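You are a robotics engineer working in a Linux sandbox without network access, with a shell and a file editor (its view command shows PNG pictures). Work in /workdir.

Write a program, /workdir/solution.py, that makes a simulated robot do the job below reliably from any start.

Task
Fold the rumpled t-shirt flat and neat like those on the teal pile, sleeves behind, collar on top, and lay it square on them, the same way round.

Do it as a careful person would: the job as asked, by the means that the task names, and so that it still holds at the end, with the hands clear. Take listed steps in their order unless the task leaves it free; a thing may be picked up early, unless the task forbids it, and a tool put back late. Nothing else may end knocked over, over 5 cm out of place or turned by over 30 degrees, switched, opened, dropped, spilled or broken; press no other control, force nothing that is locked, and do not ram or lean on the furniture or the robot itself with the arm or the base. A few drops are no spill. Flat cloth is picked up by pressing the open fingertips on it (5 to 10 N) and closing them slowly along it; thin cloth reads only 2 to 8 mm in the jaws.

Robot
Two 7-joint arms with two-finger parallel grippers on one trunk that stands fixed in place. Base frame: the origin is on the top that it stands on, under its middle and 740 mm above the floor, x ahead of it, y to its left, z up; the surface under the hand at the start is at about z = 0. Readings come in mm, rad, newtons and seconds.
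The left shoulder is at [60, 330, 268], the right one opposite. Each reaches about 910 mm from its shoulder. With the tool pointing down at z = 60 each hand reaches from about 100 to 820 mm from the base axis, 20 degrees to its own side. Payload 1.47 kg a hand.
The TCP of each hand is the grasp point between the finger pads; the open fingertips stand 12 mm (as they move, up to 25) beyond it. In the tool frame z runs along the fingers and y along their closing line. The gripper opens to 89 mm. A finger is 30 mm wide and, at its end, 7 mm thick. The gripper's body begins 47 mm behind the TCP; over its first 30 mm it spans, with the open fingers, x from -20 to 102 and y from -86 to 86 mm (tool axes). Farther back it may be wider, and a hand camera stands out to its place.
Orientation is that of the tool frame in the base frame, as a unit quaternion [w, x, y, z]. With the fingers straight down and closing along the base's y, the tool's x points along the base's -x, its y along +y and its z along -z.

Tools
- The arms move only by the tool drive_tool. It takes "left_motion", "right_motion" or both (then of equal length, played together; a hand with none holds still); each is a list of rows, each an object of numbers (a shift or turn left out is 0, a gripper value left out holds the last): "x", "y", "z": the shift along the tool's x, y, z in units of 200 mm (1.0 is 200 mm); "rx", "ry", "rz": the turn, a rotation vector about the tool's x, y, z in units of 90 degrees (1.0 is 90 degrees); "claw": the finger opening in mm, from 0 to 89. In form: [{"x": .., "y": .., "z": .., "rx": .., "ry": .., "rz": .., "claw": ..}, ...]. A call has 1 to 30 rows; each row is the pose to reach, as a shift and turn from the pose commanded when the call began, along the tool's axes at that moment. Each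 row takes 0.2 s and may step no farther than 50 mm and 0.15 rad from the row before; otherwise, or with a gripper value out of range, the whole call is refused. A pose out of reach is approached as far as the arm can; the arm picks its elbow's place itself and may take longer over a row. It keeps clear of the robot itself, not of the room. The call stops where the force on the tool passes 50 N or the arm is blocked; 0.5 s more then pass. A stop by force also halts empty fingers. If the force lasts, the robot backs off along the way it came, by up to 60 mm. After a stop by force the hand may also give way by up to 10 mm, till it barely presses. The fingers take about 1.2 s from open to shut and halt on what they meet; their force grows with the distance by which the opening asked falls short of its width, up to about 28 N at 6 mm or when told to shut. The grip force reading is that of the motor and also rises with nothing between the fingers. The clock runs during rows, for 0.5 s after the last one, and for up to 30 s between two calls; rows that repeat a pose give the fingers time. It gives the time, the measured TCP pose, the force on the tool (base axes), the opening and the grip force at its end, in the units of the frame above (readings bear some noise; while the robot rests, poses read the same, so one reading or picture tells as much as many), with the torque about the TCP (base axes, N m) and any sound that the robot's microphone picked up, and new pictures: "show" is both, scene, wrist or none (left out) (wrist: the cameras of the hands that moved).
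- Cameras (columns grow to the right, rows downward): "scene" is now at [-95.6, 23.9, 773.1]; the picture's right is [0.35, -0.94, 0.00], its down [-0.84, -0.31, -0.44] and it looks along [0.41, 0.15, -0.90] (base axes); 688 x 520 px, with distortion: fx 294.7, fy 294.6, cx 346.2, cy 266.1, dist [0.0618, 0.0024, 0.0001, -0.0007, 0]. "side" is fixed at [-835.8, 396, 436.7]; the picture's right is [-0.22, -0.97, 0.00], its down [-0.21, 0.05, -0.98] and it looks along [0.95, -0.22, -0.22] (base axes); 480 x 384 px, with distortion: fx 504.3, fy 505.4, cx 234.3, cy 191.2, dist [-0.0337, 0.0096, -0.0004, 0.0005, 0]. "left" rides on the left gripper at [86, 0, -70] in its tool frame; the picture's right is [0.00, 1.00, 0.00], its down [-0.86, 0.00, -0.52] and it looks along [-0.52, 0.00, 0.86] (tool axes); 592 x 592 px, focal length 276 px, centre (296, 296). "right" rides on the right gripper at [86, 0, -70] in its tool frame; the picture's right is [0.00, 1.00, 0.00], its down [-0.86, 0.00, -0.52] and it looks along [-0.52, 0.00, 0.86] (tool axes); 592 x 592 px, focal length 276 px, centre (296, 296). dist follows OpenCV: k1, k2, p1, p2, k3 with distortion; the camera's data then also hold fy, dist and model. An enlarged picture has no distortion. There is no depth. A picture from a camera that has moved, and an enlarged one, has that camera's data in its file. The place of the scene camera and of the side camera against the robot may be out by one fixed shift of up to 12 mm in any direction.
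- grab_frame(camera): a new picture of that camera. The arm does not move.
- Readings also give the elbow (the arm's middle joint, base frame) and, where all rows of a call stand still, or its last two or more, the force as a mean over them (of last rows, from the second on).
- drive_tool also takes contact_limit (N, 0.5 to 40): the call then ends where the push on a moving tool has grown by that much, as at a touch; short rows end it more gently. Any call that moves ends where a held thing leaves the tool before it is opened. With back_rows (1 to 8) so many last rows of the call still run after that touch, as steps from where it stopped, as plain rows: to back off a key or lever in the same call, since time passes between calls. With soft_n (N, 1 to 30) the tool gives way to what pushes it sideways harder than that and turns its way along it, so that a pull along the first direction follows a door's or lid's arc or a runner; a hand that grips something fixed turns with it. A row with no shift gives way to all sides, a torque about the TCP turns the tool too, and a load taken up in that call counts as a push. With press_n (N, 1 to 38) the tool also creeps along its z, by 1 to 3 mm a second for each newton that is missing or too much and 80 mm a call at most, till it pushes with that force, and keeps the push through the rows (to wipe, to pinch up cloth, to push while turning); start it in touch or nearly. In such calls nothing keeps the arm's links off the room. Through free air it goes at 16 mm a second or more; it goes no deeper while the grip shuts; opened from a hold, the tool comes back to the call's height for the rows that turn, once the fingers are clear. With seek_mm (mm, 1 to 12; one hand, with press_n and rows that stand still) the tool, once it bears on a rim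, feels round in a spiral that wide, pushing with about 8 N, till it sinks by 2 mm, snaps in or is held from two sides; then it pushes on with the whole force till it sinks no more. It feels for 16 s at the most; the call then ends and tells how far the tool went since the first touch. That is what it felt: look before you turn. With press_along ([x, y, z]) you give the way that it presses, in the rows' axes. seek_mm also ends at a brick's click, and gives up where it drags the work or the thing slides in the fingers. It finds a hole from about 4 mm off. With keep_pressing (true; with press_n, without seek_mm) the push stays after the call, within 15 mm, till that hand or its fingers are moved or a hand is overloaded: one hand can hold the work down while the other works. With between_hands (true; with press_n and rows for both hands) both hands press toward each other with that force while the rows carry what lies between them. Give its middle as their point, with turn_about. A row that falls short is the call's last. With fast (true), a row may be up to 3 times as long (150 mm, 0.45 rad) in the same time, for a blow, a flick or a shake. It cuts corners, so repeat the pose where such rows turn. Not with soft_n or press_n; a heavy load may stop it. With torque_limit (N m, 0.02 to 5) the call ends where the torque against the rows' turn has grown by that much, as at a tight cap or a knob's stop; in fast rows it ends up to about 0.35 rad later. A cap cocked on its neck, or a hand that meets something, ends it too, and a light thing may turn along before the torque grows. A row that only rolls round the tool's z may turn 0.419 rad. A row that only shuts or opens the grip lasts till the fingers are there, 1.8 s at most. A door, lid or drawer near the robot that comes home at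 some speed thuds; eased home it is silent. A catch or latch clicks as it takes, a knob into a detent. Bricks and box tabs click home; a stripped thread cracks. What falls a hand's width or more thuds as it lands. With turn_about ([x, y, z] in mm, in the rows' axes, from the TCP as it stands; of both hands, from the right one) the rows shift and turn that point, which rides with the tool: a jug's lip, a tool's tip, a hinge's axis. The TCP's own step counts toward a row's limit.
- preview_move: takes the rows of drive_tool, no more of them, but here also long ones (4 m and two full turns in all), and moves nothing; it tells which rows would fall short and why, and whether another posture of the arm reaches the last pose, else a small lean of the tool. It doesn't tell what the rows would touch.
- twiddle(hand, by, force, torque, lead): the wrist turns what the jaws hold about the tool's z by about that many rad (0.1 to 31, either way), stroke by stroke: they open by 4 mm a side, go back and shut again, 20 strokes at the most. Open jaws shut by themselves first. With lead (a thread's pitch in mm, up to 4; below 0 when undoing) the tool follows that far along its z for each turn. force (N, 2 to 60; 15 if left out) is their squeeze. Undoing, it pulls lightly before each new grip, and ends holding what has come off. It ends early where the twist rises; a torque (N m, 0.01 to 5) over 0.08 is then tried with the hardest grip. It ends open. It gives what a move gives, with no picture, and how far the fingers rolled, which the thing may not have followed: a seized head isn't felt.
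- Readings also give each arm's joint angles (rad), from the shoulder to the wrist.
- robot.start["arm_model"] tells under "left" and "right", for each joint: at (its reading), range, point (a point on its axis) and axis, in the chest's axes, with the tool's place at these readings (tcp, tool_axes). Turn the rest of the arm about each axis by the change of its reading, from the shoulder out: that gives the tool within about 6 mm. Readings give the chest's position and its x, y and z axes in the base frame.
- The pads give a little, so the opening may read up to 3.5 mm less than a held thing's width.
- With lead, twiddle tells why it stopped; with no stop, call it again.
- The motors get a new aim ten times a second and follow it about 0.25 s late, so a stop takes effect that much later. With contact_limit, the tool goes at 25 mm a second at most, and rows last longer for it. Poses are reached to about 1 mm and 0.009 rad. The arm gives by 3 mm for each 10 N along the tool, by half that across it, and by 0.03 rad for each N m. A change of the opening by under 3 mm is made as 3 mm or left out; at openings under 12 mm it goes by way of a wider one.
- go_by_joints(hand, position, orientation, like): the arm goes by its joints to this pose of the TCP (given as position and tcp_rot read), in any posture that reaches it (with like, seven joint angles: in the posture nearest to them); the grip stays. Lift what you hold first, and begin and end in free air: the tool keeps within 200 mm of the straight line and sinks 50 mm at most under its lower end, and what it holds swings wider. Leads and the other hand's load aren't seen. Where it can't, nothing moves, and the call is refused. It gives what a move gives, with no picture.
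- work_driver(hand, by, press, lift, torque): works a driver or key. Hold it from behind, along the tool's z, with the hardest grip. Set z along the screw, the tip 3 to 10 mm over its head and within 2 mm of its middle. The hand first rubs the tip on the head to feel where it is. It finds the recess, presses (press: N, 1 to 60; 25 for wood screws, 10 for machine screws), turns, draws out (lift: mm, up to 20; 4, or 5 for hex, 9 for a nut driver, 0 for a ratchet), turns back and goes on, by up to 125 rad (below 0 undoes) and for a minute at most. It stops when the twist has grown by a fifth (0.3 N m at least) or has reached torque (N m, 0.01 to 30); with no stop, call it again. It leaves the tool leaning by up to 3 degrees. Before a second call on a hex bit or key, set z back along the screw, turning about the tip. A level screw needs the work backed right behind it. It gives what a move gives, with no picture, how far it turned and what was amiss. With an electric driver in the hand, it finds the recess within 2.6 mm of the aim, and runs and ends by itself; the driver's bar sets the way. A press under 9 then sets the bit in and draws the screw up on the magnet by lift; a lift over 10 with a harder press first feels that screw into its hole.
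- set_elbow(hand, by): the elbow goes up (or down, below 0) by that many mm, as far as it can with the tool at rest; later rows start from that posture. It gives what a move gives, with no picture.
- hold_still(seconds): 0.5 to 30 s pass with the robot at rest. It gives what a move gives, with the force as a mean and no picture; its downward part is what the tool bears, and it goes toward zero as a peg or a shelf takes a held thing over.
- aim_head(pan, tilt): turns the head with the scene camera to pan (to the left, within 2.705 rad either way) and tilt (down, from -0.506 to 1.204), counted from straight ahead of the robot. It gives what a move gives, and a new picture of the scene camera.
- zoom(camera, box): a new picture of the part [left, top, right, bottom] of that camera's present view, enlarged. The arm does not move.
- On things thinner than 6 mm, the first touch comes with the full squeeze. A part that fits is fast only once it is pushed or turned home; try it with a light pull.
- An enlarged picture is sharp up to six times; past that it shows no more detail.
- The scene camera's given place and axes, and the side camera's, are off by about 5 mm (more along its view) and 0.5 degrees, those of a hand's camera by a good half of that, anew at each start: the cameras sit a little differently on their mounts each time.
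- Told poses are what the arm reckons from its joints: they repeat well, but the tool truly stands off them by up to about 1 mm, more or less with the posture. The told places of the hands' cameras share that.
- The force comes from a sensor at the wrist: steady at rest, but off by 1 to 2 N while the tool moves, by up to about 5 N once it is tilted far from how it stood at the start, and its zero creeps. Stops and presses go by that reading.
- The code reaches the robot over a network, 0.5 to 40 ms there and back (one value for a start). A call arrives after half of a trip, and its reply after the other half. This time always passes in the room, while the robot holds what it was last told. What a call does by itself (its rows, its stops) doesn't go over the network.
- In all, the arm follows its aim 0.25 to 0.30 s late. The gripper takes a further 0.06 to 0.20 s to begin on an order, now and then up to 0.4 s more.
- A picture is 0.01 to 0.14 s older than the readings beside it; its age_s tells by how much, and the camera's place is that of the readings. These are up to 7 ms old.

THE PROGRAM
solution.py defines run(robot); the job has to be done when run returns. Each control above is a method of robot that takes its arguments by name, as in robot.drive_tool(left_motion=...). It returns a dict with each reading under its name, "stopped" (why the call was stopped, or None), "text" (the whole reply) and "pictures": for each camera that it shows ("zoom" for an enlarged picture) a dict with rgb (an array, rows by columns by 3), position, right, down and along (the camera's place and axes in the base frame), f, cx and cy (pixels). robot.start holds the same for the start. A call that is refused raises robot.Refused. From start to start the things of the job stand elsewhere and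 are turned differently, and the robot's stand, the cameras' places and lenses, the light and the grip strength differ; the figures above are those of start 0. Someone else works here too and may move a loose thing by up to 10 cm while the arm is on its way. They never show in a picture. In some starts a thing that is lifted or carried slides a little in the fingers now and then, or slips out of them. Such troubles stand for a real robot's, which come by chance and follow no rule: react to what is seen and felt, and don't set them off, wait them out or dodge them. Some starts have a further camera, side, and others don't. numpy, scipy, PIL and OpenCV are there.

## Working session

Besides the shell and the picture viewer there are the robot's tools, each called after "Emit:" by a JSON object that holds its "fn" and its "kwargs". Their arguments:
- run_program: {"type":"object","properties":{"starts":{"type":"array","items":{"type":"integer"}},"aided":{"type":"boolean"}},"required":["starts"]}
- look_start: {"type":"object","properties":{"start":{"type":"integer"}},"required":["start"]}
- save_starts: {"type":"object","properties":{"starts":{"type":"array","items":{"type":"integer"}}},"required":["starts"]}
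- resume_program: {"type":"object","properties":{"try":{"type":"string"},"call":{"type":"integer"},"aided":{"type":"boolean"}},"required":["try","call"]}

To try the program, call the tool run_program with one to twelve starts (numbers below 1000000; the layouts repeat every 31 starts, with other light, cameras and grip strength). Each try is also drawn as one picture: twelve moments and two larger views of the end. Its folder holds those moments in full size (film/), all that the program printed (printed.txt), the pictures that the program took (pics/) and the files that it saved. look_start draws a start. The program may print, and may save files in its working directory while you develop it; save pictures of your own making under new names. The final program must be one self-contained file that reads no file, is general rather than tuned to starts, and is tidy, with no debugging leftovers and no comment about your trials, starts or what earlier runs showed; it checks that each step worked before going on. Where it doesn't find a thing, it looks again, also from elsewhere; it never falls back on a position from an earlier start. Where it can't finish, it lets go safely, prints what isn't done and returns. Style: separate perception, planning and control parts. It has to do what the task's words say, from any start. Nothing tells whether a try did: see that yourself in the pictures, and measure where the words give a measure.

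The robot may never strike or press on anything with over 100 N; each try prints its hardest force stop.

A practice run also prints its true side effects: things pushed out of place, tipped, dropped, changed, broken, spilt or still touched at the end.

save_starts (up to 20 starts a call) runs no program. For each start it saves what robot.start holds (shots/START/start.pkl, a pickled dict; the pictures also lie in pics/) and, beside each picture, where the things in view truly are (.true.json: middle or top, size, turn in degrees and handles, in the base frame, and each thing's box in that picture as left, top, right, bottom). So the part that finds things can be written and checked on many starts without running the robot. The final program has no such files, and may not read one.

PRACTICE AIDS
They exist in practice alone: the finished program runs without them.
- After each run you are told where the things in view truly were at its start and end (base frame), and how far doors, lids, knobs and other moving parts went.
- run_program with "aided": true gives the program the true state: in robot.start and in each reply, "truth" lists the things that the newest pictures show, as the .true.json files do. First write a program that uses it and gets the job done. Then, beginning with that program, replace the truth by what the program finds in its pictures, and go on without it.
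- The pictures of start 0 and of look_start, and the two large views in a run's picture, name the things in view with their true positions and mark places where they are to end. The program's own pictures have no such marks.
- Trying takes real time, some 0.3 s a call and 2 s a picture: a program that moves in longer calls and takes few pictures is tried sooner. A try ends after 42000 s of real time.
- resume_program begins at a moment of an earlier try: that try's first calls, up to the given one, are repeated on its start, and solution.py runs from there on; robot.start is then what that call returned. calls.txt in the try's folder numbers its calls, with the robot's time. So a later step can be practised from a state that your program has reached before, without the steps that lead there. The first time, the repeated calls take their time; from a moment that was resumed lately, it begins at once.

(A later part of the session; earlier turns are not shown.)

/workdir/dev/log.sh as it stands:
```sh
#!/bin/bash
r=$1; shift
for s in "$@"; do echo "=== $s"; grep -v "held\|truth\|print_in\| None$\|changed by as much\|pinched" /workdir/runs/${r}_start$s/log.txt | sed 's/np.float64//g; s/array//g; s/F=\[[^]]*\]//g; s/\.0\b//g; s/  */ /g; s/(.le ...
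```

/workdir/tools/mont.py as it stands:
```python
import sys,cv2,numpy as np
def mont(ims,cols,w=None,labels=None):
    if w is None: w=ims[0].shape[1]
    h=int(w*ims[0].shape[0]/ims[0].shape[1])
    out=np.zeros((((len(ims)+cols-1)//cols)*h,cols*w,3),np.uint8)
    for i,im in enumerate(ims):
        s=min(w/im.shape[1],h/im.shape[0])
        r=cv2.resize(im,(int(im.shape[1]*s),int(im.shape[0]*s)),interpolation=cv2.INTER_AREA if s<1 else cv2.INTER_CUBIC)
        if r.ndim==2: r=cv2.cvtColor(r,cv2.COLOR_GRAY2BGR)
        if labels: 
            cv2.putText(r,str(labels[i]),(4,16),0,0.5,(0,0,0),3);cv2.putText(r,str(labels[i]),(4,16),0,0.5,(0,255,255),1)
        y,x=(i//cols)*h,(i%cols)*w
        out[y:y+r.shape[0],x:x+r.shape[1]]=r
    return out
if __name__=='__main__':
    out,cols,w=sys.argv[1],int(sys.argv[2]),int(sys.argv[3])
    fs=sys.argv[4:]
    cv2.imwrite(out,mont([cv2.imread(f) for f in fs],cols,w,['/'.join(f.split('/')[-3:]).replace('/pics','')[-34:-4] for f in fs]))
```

View /workdir/view/a.png

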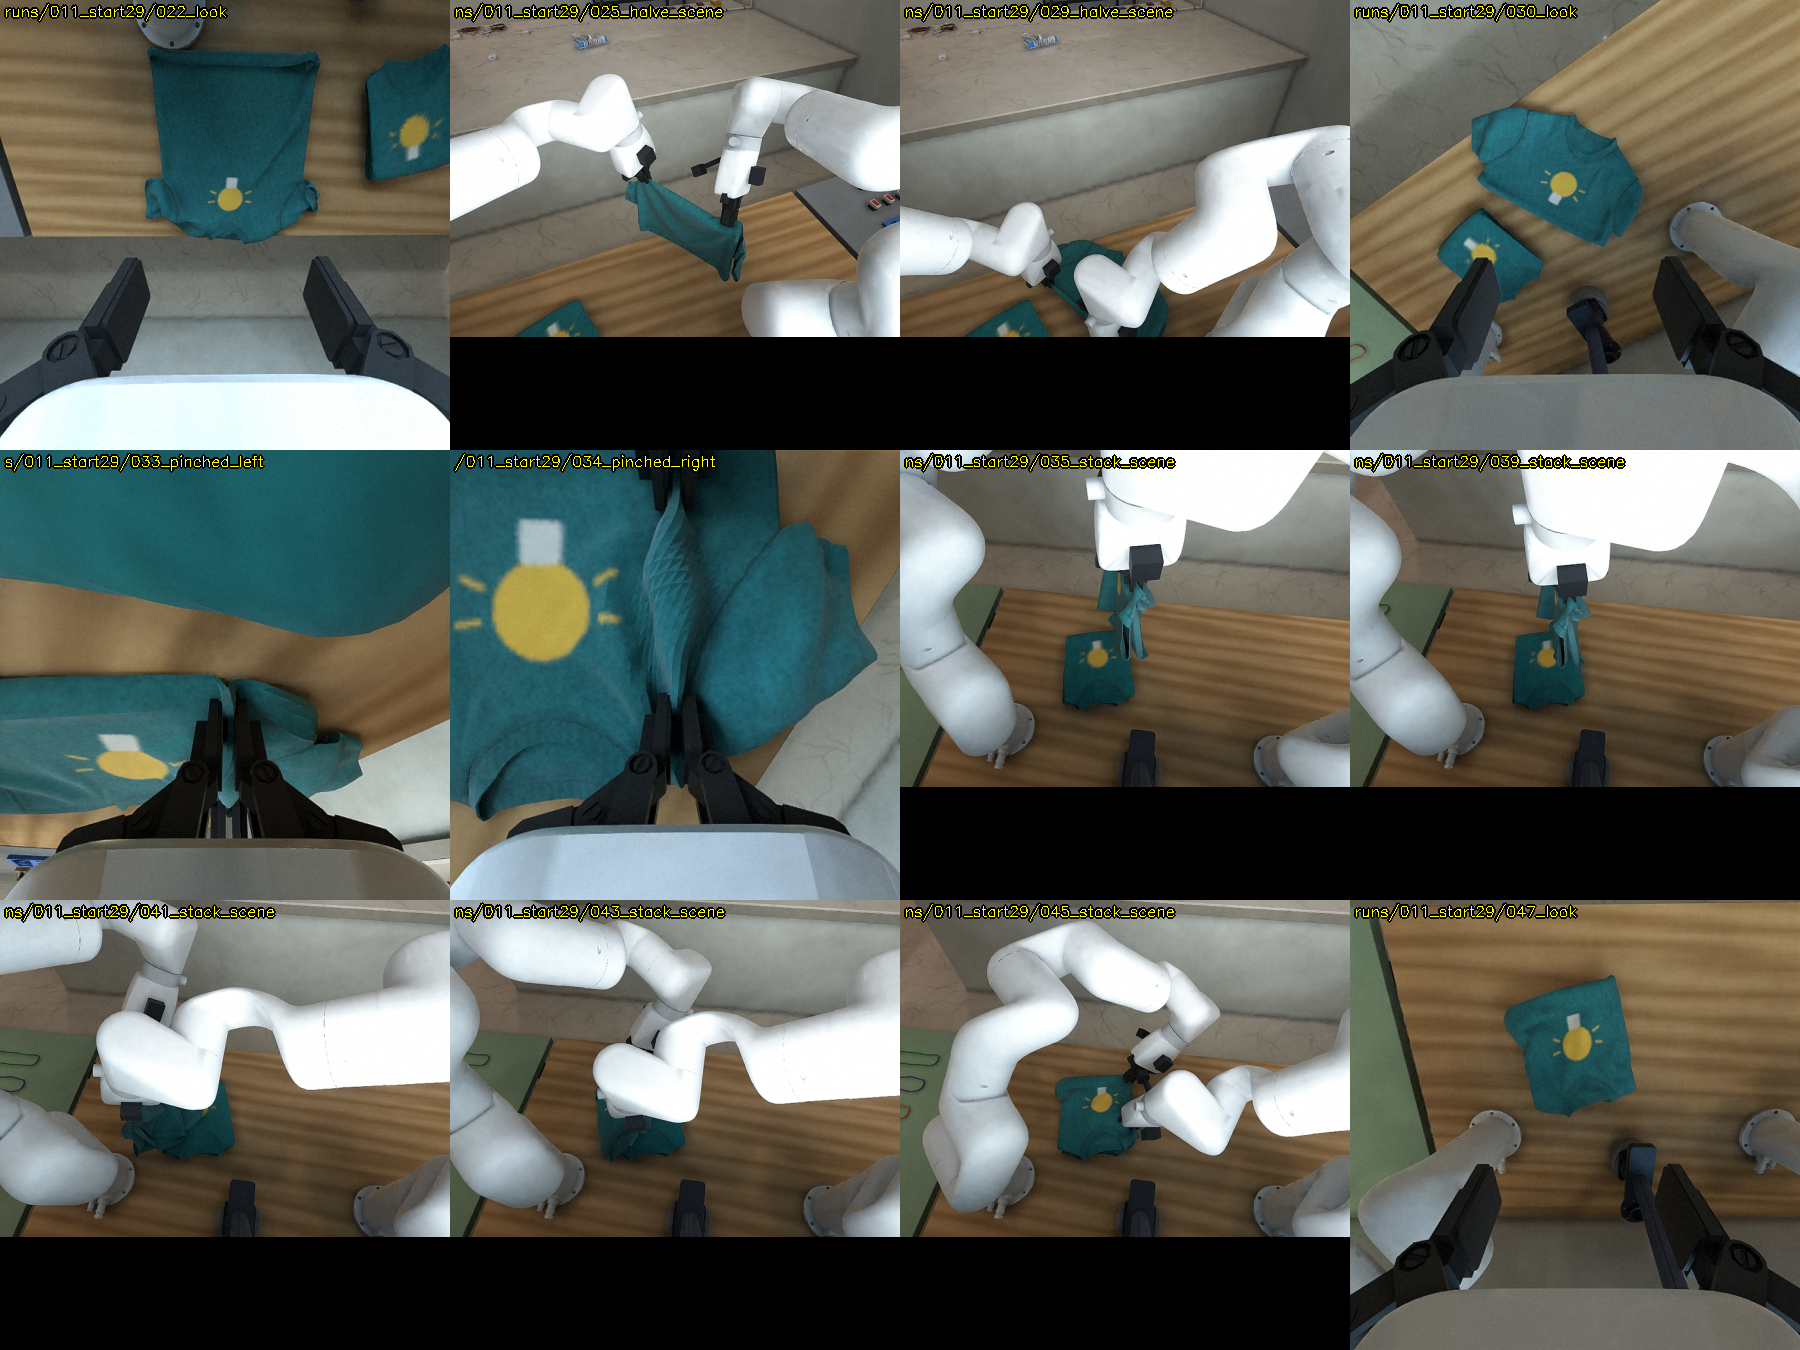

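View /workdir/view/b.png

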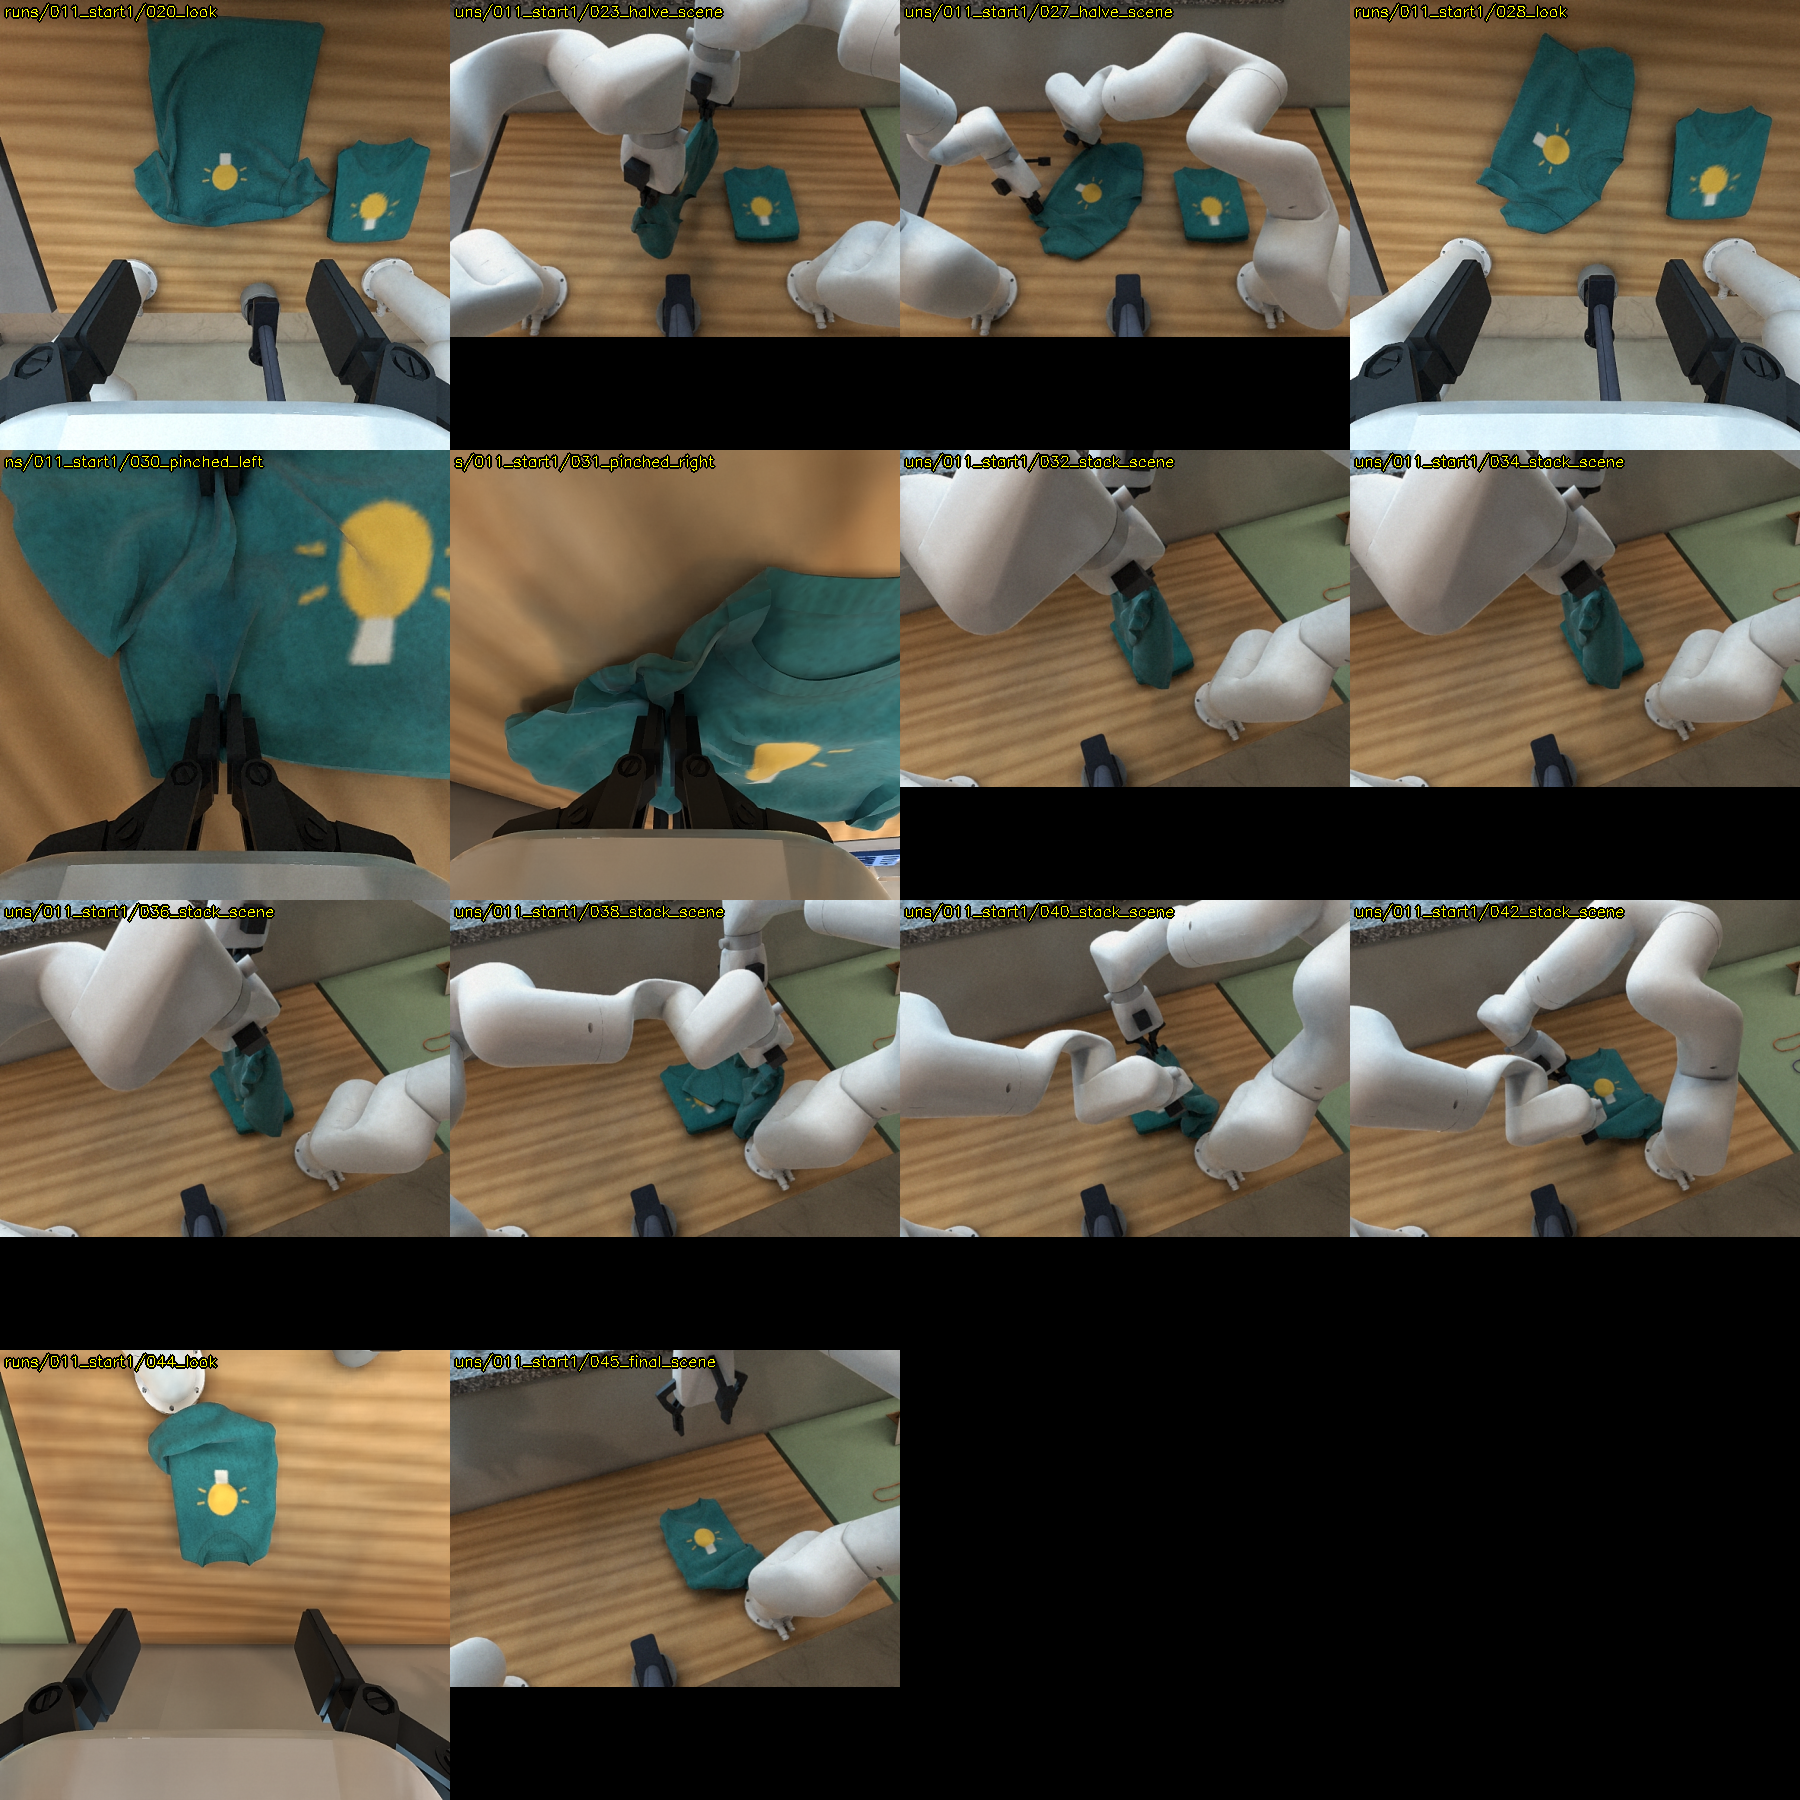

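```bash
cd /workdir; dev/log.sh 011 2 4 12 10 | cut -c1-230; grep -h "refused" runs/011_start*/log.txt | cut -c1-400 | sort | uniq | head -8
```

```text
=== 2
[22s#9] pile (([319.9, 355.2]), (-179.1), [('left', 1), ('right', 1)]) [([318, 348, 31], 180), ([319, 357, 10], 178)]
[38s#19] pic6 area 358 seen 0.84 len 271
[38s#19] ERRAND draw out 0 ('right',) pinch [ 280. -109. 0.] -89 0 landing [ 330. -280. 550.] [330. 215. 25.] -90 
[84s#41] pic9 area 491 seen 0.92 len 302
[84s#41] ERRAND draw out 0 ('right',) pinch [277. 233. 0.] 78 0 landing [ 330. -280. 550.] [330. 215. 25.] 90 
[122s#59] pic12 area 391 seen 0.96 len 348
[122s#59] ERRAND spread 0  pinch [329. 79. 0.] 95 313 landing [515. -29. 315.] [235. -29. 25.] 90 
[178s#89] pic15 area 675 seen 0.81 len 442
[178s#89] hem [[337, -160], [411, 136]]
[178s#89] ERRAND lay -1  pinch [374. -12. 0.] 76 305 landing [511. 10. 412.] [159. 10. 25.] 90 
[207s#105] Trying again: go_by_joints was refused: it found no way there; nothing moved
[207s#106] Trying again: go_by_joints was refused: it found no way there; nothing moved
[207s#107] Trying again: go_by_joints was refused: it found no way there; nothing moved
[207s#108] Trying again: go_by_joints was refused: it found no way there; nothing moved
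[207s#109] Trying again: go_by_joints was refused: it found no way there; nothing moved
[207s#109] The shirt is not folded on the pile: the shirt would not come out neat
=== 4
[22s#9] pile (([288. , 293.2]), (174.6), [('left', 1), ('right', 1)]) [([285, 296, 31], 174), ([287, 309, 10], 172)]
[39s#15] pic5 area 369 seen 0.94 len 277
[39s#15] ERRAND draw out 0 ('right',) pinch [ 284. -135. 0.] -54 0 landing [ 330. -358. 550.] [330. 137. 25.] -90 
[68s#30] Trying again: go_by_joints was refused: it found no way there; nothing moved
[70s#33] Trying again: go_by_joints was refused: it found no way there; nothing moved
[71s#36] Trying again: go_by_joints was refused: it found no way there; nothing moved
[72s#39] Trying again: go_by_joints was refused: it found no way there; nothing moved
[74s#42] Trying again: go_by_joints was refused: it found no way there; nothing moved
[78s#46] pic13 area 524 seen 0.96 len 333
[78s#46] ERRAND draw out 0 ('right',) pinch [260. 115. 0.] 155 0 landing [ 330. -358. 550.] [330. 137. 25.] 90 
[114s#63] pic16 area 539 seen 0.89 len 421
[114s#63] ERRAND spread 0  pinch [384. -35. 0.] 106 387 landing [ 458. -108. 315.] [ 178. -108. 25.] 90 
[159s#88] pic18 area 755 seen 1.00 len 468
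[159s#88] ERRAND draw out 0 ('left',) pinch [ 153. -313. 0.] -139 0 landing [330. 123. 550.] [ 330. -372. 25.] -90 
[173s#97] ! left hand out of reach, approached as far as the arm can: row 4 (row 4: the arm would meet the robot's body; short by 17 mm and 0.052 rad)
[173s#97] Trying again: an arm fell short
[174s#98] The shirt is not folded on the pile: the shirt would not come out neat
=== 12
[25s#12] pile (([254.7, 136.4]), (151.8), [('left', 1), ('left', -1), ('right', 1), ('right', -1)]) [([249, 135, 31], 152), ([256, 136, 10], 149)]
[40s#17] pic5 area 357 seen 1.00 len 272
[40s#17] ERRAND draw out 0 ('right',) pinch [ 297. -370. 0.] -67 0 landing [ 330. -555. 550.] [330. -60. 25.] -90 
[78s#31] pic7 area 475 seen 1.00 len 349
[78s#31] ERRAND spread 0  pinch [ 350. -164. 0.] 89 314 landing [ 458. -304. 315.] [ 178. -304. 25.] 90 
[123s#54] pic9 area 460 seen 0.99 len 390
[123s#54] ERRAND draw out 0 ('right',) pinch [ 161. -489. 0.] -100 0 landing [ 330. -555. 550.] [330. -60. 25.] -90 
[163s#76] pic11 area 464 seen 0.95 len 418
[163s#76] an option has no plan
[163s#76] ERRAND draw out 0 ('right',) pinch [400. -6. 0.] 27 0 landing [ 330. -555. 550.] [330. -60. 25.] 90 
[195s#90] pic13 area 409 seen 1.00 len 409
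[195s#90] ERRAND spread 0  pinch [ 332. -251. 0.] 90 373 landing [ 458. -304. 315.] [ 178. -304. 25.] 90 
[260s#122] pic16 area 512 seen 0.87 len 426
[260s#122] ERRAND draw out 0 ('right',) pinch [ 157. -103. 0.] 76 0 landing [ 330. -555. 550.] [330. -60. 25.] 90 
[308s#150] pic18 area 360 seen 1.00 len 426
[308s#150] ERRAND spread 0  pinch [ 305. -251. 0.] 82 391 landing [ 458. -304. 315.] [ 178. -304. 25.] 90 
[362s#175] pic20 area 816 seen 0.93 len 427
[362s#175] shoulders [[414, -343], [210, -487]]
[362s#175] hem [[148, -497], [141, -215]]
[362s#175] an option has no plan
[362s#175] ERRAND lay -1  pinch [ 145. -356. 0.] 91 283 landing [ 461. -226. 412.] [ 159. -226. 25.] 90 
[370s#179] Trying again: go_by_joints was refused: it found no way there; nothing moved
[377s#183] pic21 area 816 seen 0.93 len 427
[377s#183] shoulders [[414, -343], [210, -487]]
[377s#183] hem [[148, -497], [141, -215]]
[377s#183] an option has no plan
[377s#183] ERRAND lay -1  pinch [ 145. -356. 0.] 91 283 landing [ 461. -226. 412.] [ 159. -226. 25.] 90 
[386s#187] Trying again: go_by_joints was refused: it found no way there; nothing moved
[386s#187] The shirt is not folded on the pile: the shirt would not come out neat
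=== 10
[20s#10] pile (([184.4, 137. ]), (-176.7), [('left', 1), ('right', 1)]) [([185, 136, 31], 183), ([185, 144, 10], 180)]
[37s#17] pic5 area 371 seen 1.00 len 277
[37s#17] ERRAND draw out 0 ('right',) pinch [ 354. -319. 0.] -57 0 landing [ 425. -260. 550.] [425. 235. 25.] -90 
[71s#33] pic8 area 533 seen 0.70 len 344
[71s#33] ERRAND spread 0  pinch [417. 137. 0.] 85 310 landing [ 515. -245. 315.] [ 235. -245. 25.] 90 
[120s#57] pic10 area 504 seen 1.00 len 400
[120s#57] ERRAND draw out 0 ('right',) pinch [ 206. -426. 0.] -82 0 landing [ 425. -260. 550.] [425. 235. 25.] -90 
[164s#83] pic13 area 532 seen 0.82 len 464
[164s#83] ERRAND spread 0  pinch [458. 35. 0.] 99 429 landing [ 515. -245. 315.] [ 235. -245. 25.] 90 
[212s#107] pic15 area 800 seen 1.00 len 507
[212s#107] ERRAND draw out 0 ('right',) pinch [242. 19. 0.] 101 0 landing [ 425. -260. 550.] [425. 235. 25.] 90 
[254s#129] pic18 area 512 seen 0.88 len 490
[254s#129] ERRAND spread 0  pinch [426. 32. 0.] 92 454 landing [ 515. -245. 315.] [ 235. -245. 25.] 90 
[304s#154] pic20 area 587 seen 1.00 len 512
[304s#154] hem [[380, -233], [236, -49]]
[304s#154] ERRAND lay -1  pinch [ 308. -141. 0.] 128 234 landing [ 511. -186. 412.] [ 159. -186. 25.] 90 
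[337s#170] stopped: stopped in row 2 (right hand): the arm was blocked (arm near the robot's body); the commanded pose is now the measured one
[337s#170] Trying again: stopped in row 2 (right hand): the arm was blocked (arm near the robot's body); the commanded pose is now the measured one
[346s#175] pic22 area 1208 seen 0.93 len 469
[346s#175] shoulders [[471, -311], [228, -372]]
[346s#175] hem [[316, 11], [132, -48]]
[346s#175] an option has no plan
[346s#175] an option has no plan
[346s#175] ERRAND draw out 0 ('left',) pinch [ 153. -357. 0.] -183 0 landing [ 425. -260. 550.] [425. 235. 25.] -270 
[356s#180] ! left hand out of reach, approached as far as the arm can: row 1 (row 1: the arm would meet the robot's body; short by 28 mm and 0.07 rad)
[356s#180] Trying again: an arm fell short
[359s#183] ! left hand out of reach, approached as far as the arm can: row 1 (row 1: the arm would meet the robot's body; short by 38 mm and 0 rad)
[362s#186] pic23 area 1305 seen 0.91 len 506
[362s#186] ERRAND draw out 0 ('right',) pinch [324. 8. 0.] 84 0 landing [ 425. -260. 550.] [425. 235. 25.] 90 
[397s#199] The shirt is not folded on the pile: the shirt would not come out neat
[207s/3382/#105] Trying again: go_by_joints was refused: it found no way there; nothing moved
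[207s/3385/#106] Trying again: go_by_joints was refused: it found no way there; nothing moved
[207s/3386/#107] Trying again: go_by_joints was refused: it found no way there; nothing moved
[207s/3387/#108] Trying again: go_by_joints was refused: it found no way there; nothing moved
[207s/3388/#109] Trying again: go_by_joints was refused: it found no way there; nothing moved
[370s/6438/#179] Trying again: go_by_joints was refused: it found no way there; nothing moved
[386s/6501/#187] Trying again: go_by_joints was refused: it found no way there; nothing moved
[68s/787/#30] Trying again: go_by_joints was refused: it found no way there; nothing moved
```

```bash
cd /workdir; ls runs; for r in 001 002 003 004 005 006 007 008 009 010 011; do n=$(ls -d runs/${r}_start* 2>/dev/null | wc -l); f=$(ls -d runs/${r}_start* | head -1); echo "$r n=$n $(tail -1 $f/calls.txt) | $(tail -1 $f/log.txt 2>/dev/null | cut -c1-30) $(tail -1 $f/printed.txt | cut -c1-40)"; done; cat dev/looks.py dev/plan1.py dev/whyfail.py
```

```text
002_start1
004_start7
005_start2
005_start4
005_start7
006_start7
007_start1
007_start104
007_start106
007_start11
007_start13
007_start2
007_start33
007_start42
007_start44
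007_start7
007_start73
007_start75
008_start1
008_start11
008_start13
008_start19
008_start30
008_start38
008_start42
008_start44
008_start61
008_start7
008_start73
008_start75
009_start1
009_start11
009_start126
009_start13
009_start2
009_start20
009_start30
009_start33
009_start5
009_start64
009_start7
009_start95
010_start0
010_start1
010_start12
010_start13
010_start2
010_start22
010_start25
010_start28
010_start29
010_start3
010_start4
010_start7
011_start1
011_start10
011_start12
011_start16
011_start2
011_start22
011_start25
011_start26
011_start29
011_start3
011_start4
011_start7
001 n=0  |  
002 n=1  |  
003 n=0  |  
004 n=1 16 15.2 s grab_frame |     truth {'centre': [213.0, 123.0, 26.0]
005 n=3 16 20.0 s grab_frame |     truth {'centre': [309.0, 63.0, 476.0]
006 n=1 19 21.1 s grab_frame |     truth {'centre': [312.0, 55.0, 464.0]
007 n=12 42 48.6 s grab_frame |    T [[321.0, -17.0, 332.0], [ 
008 n=12 36 53.0 s grab_frame |  
009 n=12 38 78.9 s drive_tool | k t 70.6 185 gaps [23, 71, 38] 
010 n=12 173 268.9 s drive_tool | [269s/5180] The shirt is not f [269s/5180] The shirt is not folded on t
011 n=12 236 452.2 s zoom | [452s/7990/#236] The shirt lie 
"""looks.py out cols run starts... : top-down maps of every look that preceded an errand"""
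import sys,glob,pickle,os,re; os.environ['OMP_NUM_THREADS']='1'; sys.path[:0]=['/workdir/tools']
exec(''.join(open(f).read() for f in sorted(glob.glob('/workdir/src/[ab]*.py'))))
from mont import mont
def load(f):
    d=pickle.load(open(f[:-4]+'.pkl','rb')); d['pic']['rgb']=cv2.imread(f[:-4]+'.png')[...,::-1].copy(); d['shirt']=next((t for t in d['truth'] or [] if t['name']=='teal t-shirt'),None); return d
def topdown(d,c=None,half=(230,300),mm=2,z=4,marks=True):
    t=d['shirt']; c=np.array(t['centre'][:2]) if c is None else c
    g=c-np.moveaxis(np.indices((int(2*half[0]/mm),int(2*half[1]/mm))),0,-1)*mm+half
    im=cv2.remap(d['pic']['rgb'][...,::-1],pixels(d['pic'],raised(g,z)).astype(np.float32),None,cv2.INTER_LINEAR)
    if t and marks:
        for p,col in zip(t['own_corners']+[t['neck']],[(255,255,255)]*2+[(0,160,255)]*2+[(0,0,255)]):
            q=(c+half-p[:2])/mm; cv2.circle(im,(int(q[1]),int(q[0])),3,col,-1 if p[2]<6 else 1)
    return im
if __name__=='__main__':
    out,cols,run=sys.argv[1:4]; ims=[];lab=[]
    for s in sys.argv[4:]:
        fs=sorted(glob.glob(f'/workdir/runs/{run}_start{s}/[0-9]*.png')); last='start'
        for f,g in zip(fs,fs[1:]+['']):
            if 'look' in f and 'look' not in g:
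                d=load(f)
                if d['shirt']: ims.append(topdown(d)); lab.append(f"{s}/{os.path.basename(f)[:3]} {last}")
            elif 'scene' in f: last=os.path.basename(f)[4:].split('_')[0]
    cv2.imwrite(out,mont(ims,int(cols),ims[0].shape[1],lab))
import sys,pickle,time,os; os.environ['OMP_NUM_THREADS']='1'; sys.path[:0]=['/workdir/dev','/workdir/sim']
import glob; exec(''.join(open(f).read() for f in sorted(glob.glob('/workdir/src/*.py'))))
from feas import pile as truepile
from mock import EDGE,YMID
st=pickle.load(open('/workdir/shots/0/start.pkl','rb')); PS=Postures(st)
def planner(L):
    c,yaw=truepile(L); table=(GRID[...,0]<EDGE[L])&(abs(GRID[...,1]-YMID[L])<600)
    return Planner(PS,table,Frame(c[:2],wrap(yaw+90)))
def why(route,hands=HANDS):
    r,m=fill_in(route,hands); out=[]
    O={(h,f):PS.options(h,r,f) for h in hands for f in(0,1)}
    print('marks',m)
    for k,v in O.items(): print(k,[len(o[0]) for o in v])
    for fl in(0,1):
        for fr in(0,1):
            a,b=O['left',fl],O['right',fr]
            print(fl,fr,[int(mutual_gaps(x[5],y[5]).max()) if len(x[0]) and len(y[0]) else None for x,y in zip(a,b)], PS.leans({'left':a,'right':b},None)[0] if all(len(o[0]) for o in a+b) else '')
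if __name__=='__main__':
  for L in map(int,sys.argv[1:]):
    P=planner(L); print(L,P.pile,P.sides)
    body, sleeves = rectangle((-170, 170), (-120, 120)), rectangle((-255, 255), (-70, 70))
    for site in itertools.islice(P.sites(np.r_[body, sleeves], (90, 75, 105, 60, 120)), 6):
        for sense in(1,-1):
            t=time.time(); l=zigzag(site, sense, 0, 250, HALVING, (-30, 0, 30)); a=PS.plan(l,HANDS,PS.rest); b=P.stack(Frame(site.origin, site.heading + 90 * sense))
            print(site.origin.round(),site.heading,sense,bool(a),bool(b),round(time.time()-t,1))
import sys; sys.path.insert(0,'/workdir/dev'); from plan1 import *
def reason(route):
    r,m=fill_in(route,HANDS); O={(h,f):PS.options(h,r,f) for h in HANDS for f in(0,1)}
    def name(k): return str(np.searchsorted(m,k))+('' if k in m else '-')
    bad={k:[name(i) for i,o in enumerate(v) if not len(o[0])] for k,v in O.items()}
    for h in HANDS:
        if bad[h,0] and bad[h,1]: return f'{h[0]}:'+'/'.join(','.join(dict.fromkeys(bad[h,f])) for f in(0,1))
    out=[]
    for fl in(0,1):
        for fr in(0,1):
            if bad['left',fl] or bad['right',fr]: continue
            g=[mutual_gaps(x[5],y[5]).max() for x,y in zip(O['left',fl],O['right',fr])]
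            if min(g)<SAFE_GAP: out.append(f'{fl}{fr}gap{min(g):.0f}@{name(int(np.argmin(g)))}'); continue
            c=PS.lean_costs({'left':O['left',fl],'right':O['right',fr]},None)
            if not cheapest_leans(c)[1]: out.append(f'{fl}{fr}dp'); continue
            out.append(f'{fl}{fr}track')
    p=PS.plan(route,HANDS,PS.rest)
    if p: return 'OK' if all(PS.swings(e,PS.rest) is not None for e in(p.first,p.last)) else 'swing'
    return ' '.join(out)
for L in map(int,sys.argv[1:]):
    P=planner(L); print('L',L,P.pile,P.sides,EDGE[L])
    body, sleeves = rectangle((-170, 170), (-120, 120)), rectangle((-255, 255), (-70, 70))
    for site in itertools.islice(P.sites(np.r_[body, sleeves], (90, 75, 105, 60, 120)), 7):
        for sense in(1,-1):
            pack=Frame(site.origin, site.heading + 90 * sense); out=[reason(zigzag(site, sense, 0, 250, HALVING, 0))]
            for hand,side in P.sides:
                pinch = Stop(raised(pack.world((np.mean(SIDE_PINCHES), side * SIDE_LINE)), 0), uncrossed(pack.heading + 90 - 90 * SIDE[hand]), np.ptp(SIDE_PINCHES), **UPRIGHT)
                above = replace(pinch, centre=pinch.centre + (0, 0, 170), gap=240); pick = [above] + [replace(pinch, centre=pinch.centre + (0, 0, z)) for z in (70, 15)]
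                landing=P.stacking(hand,side); hover=landing[0]; lift=replace(hover, centre=raised(pinch.centre, 330), heading=pinch.heading)
                out.append(f'[{hand[0]}{side} {pinch.heading:.0f}>{hover.heading:.0f}] '+reason(pick+[lift]+landing))
            print(' ',site.origin.round(),site.heading,sense,' | '.join(out))ls: cannot access 'runs/001_start*': No such file or directory
tail: cannot open '/calls.txt' for reading: No such file or directory
tail: cannot open '/printed.txt' for reading: No such file or directory
tail: cannot open 'runs/002_start1/calls.txt' for reading: No such file or directory
tail: cannot open 'runs/002_start1/printed.txt' for reading: No such file or directory
ls: cannot access 'runs/003_start*': No such file or directory
tail: cannot open '/calls.txt' for reading: No such file or directory
tail: cannot open '/printed.txt' for reading: No such file or directory
```

```bash
cd /workdir; sed -n 96,112p runs/011_start2/calls.txt; tail -12 runs/011_start2/log.txt | cut -c1-220; echo; sed -n 24,47p runs/011_start4/calls.txt; grep -n "" runs/011_start4/log.txt | sed -n 5,22p | cut -c1-220; echo; sed -n 174,190p runs/011_start12/calls.txt; python tools/mont.py view/a.png 4 450 runs/011_start2/film/*11*.png runs/011_start4/00[6-9]*.png runs/011_start4/01[0-3]*.png; ls runs/011_start2/film
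```

```text
96 192.2 s drive_tool
97 196.7 s drive_tool
98 197.8 s drive_tool
99 197.8 s zoom
100 198.9 s drive_tool
101 203.5 s drive_tool
102 204.2 s drive_tool
103 205.6 s drive_tool
104 207.4 s drive_tool
[192s/2940/#96]    pinched l: [412. 135.   3.] o=4.0 F=[-1.0, -0.3, 6.8] r: [ 338. -158.    2.] o=3.6 F=[-1.3, 0.5, 8.5]
[197s/3076/#97]    held l: [510. 162. 408.] o=4.0 F=[-0.3, -0.1, -0.3] r: [ 508. -142.  410.] o=3.6 F=[0.2, 0.0, 0.1]
[198s/3106/#98]    held l: [511. 171. 408.] o=4.0 F=[-0.2, -0.6, 0.0] r: [ 509. -150.  410.] o=3.6 F=[0.1, 0.5, -0.2]
[199s/3139/#100]    held l: [511. 169. 412.] o=4.0 F=[0.0, -0.5, -0.2] r: [ 510. -151.  412.] o=3.6 F=[0.2, 0.8, -0.4]
[204s/3289/#101]    held l: [160. 169.  32.] o=4.0 F=[-1.0, -1.7, -0.8] r: [ 161. -150.   31.] o=3.6 F=[0.0, 0.1, 0.4]
[204s/3313/#102]    held l: [159. 170.  25.] o=4.0 F=[-0.7, -2.0, -0.6] r: [ 159. -150.   25.] o=3.6 F=[0.2, 0.3, 0.6]
[207s/3382/#105] Trying again: go_by_joints was refused: it found no way there; nothing moved
[207s/3385/#106] Trying again: go_by_joints was refused: it found no way there; nothing moved
[207s/3386/#107] Trying again: go_by_joints was refused: it found no way there; nothing moved
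[207s/3387/#108] Trying again: go_by_joints was refused: it found no way there; nothing moved
[207s/3388/#109] Trying again: go_by_joints was refused: it found no way there; nothing moved
[207s/3388/#109] The shirt is not folded on the pile: the shirt would not come out neat

24 60.2 s drive_tool
25 62.3 s drive_tool
26 64.1 s drive_tool
27 66.8 s go_by_joints
28 68.4 s drive_tool
29 68.4 s grab_frame
30 69.8 s go_by_joints
31 69.8 s grab_frame
32 71.0 s go_by_joints
33 71.0 s grab_frame
34 72.4 s go_by_joints
35 72.4 s grab_frame
36 73.8 s go_by_joints
37 73.8 s grab_frame
38 75.2 s go_by_joints
39 75.2 s grab_frame
40 77.7 s go_by_joints
41 77.7 s grab_frame
42 83.2 s go_by_joints
43 83.2 s grab_frame
44 85.6 s drive_tool
45 89.8 s drive_tool
46 94.5 s drive_tool
47 95.4 s set_elbow
5:[39s/96/#15]       hem None
6:[39s/97/#15] ERRAND draw out 0 ('right',) pinch [ 284. -135.    0.] -54 0 landing [ 330. -358.  550.] [330. 137.  25.] -90 {'right': 0}
7:[48s/259/#19]    pinched l: [380. 400. 385.] o=88.8 F=[-0.8, -0.5, -0.5] r: [ 284. -135.   -0.] o=4.1 F=[-0.7, -0.2, 8.8]
8:[52s/405/#20]    held l: [380. 400. 385.] o=88.8 F=[-0.8, -0.5, -0.5] r: [ 331. -358.  548.] o=4.1 F=[-0.1, -0.3, -0.3]
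9:[54s/468/#23]    held l: [380. 400. 385.] o=88.8 F=[-0.9, -0.7, -0.5] r: [ 330. -359.  550.] o=4.1 F=[-0.1, -0.2, -0.4]
10:[60s/667/#24]    held l: [380. 400. 385.] o=88.8 F=[-0.9, -0.3, -0.4] r: [330. 136.  24.] o=4.1 F=[-0.6, 0.0, 0.2]
11:[68s/787/#30] Trying again: go_by_joints was refused: it found no way there; nothing moved
12:[70s/791/#33] Trying again: go_by_joints was refused: it found no way there; nothing moved
13:[71s/797/#36] Trying again: go_by_joints was refused: it found no way there; nothing moved
14:[72s/802/#39] Trying again: go_by_joints was refused: it found no way there; nothing moved
15:[74s/807/#42] Trying again: go_by_joints was refused: it found no way there; nothing moved
16:[78s/820/#46] shirt (picture 13) at [331.  26.] area 524 seen 0.96 len 333
17:[78s/820/#46]       truth {'own_corners': [[304.0, -109.0, 2.0], [331.0, -123.0, 4.0], [372.0, 17.0, 24.0], [244.0, -6.0, 1.0]], 'neck': [319.0, 155.0, 17.0], 'top_z': 60.0}
18:[78s/821/#46] ERRAND draw out 0 ('right',) pinch [260. 115.   0.] 155 0 landing [ 330. -358.  550.] [330. 137.  25.] 90 {'right': 0}
19:[90s/978/#50]    pinched l: [380. 400. 385.] o=88.8 F=[-0.5, -0.2, -0.5] r: [261. 116.   4.] o=6.7 F=[0.1, -0.8, 7.1]
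20:[98s/1275/#54]    held l: [380. 400. 385.] o=88.8 F=[-0.5, -0.2, -0.5] r: [ 330. -358.  549.] o=6.3 F=[-0.9, -0.2, -0.5]
21:[98s/1276/#55]    held l: [380. 400. 385.] o=88.8 F=[-0.5, -0.2, -0.5] r: [ 330. -358.  549.] o=6.3 F=[-0.9, -0.2, -0.5]
22:[104s/1473/#56]    held l: [380. 400. 385.] o=88.8 F=[-0.6, -0.2, -0.4] r: [332. 136.  26.] o=6.3 F=[-0.4, -0.6, 0.2]

174 361.9 s drive_tool
175 362.0 s grab_frame
176 366.0 s go_by_joints
177 367.8 s go_by_joints
178 369.7 s go_by_joints
179 372.6 s go_by_joints
180 374.5 s go_by_joints
181 377.1 s go_by_joints
182 377.2 s grab_frame
183 382.0 s go_by_joints
184 383.8 s go_by_joints
185 385.7 s go_by_joints
00_0s.png
01_22s.png
02_35s.png
03_54s.png
04_72s.png
05_87s.png
06_107s.png
07_119s.png
08_147s.png
09_167s.png
10_187s.png
11_209s.png
```

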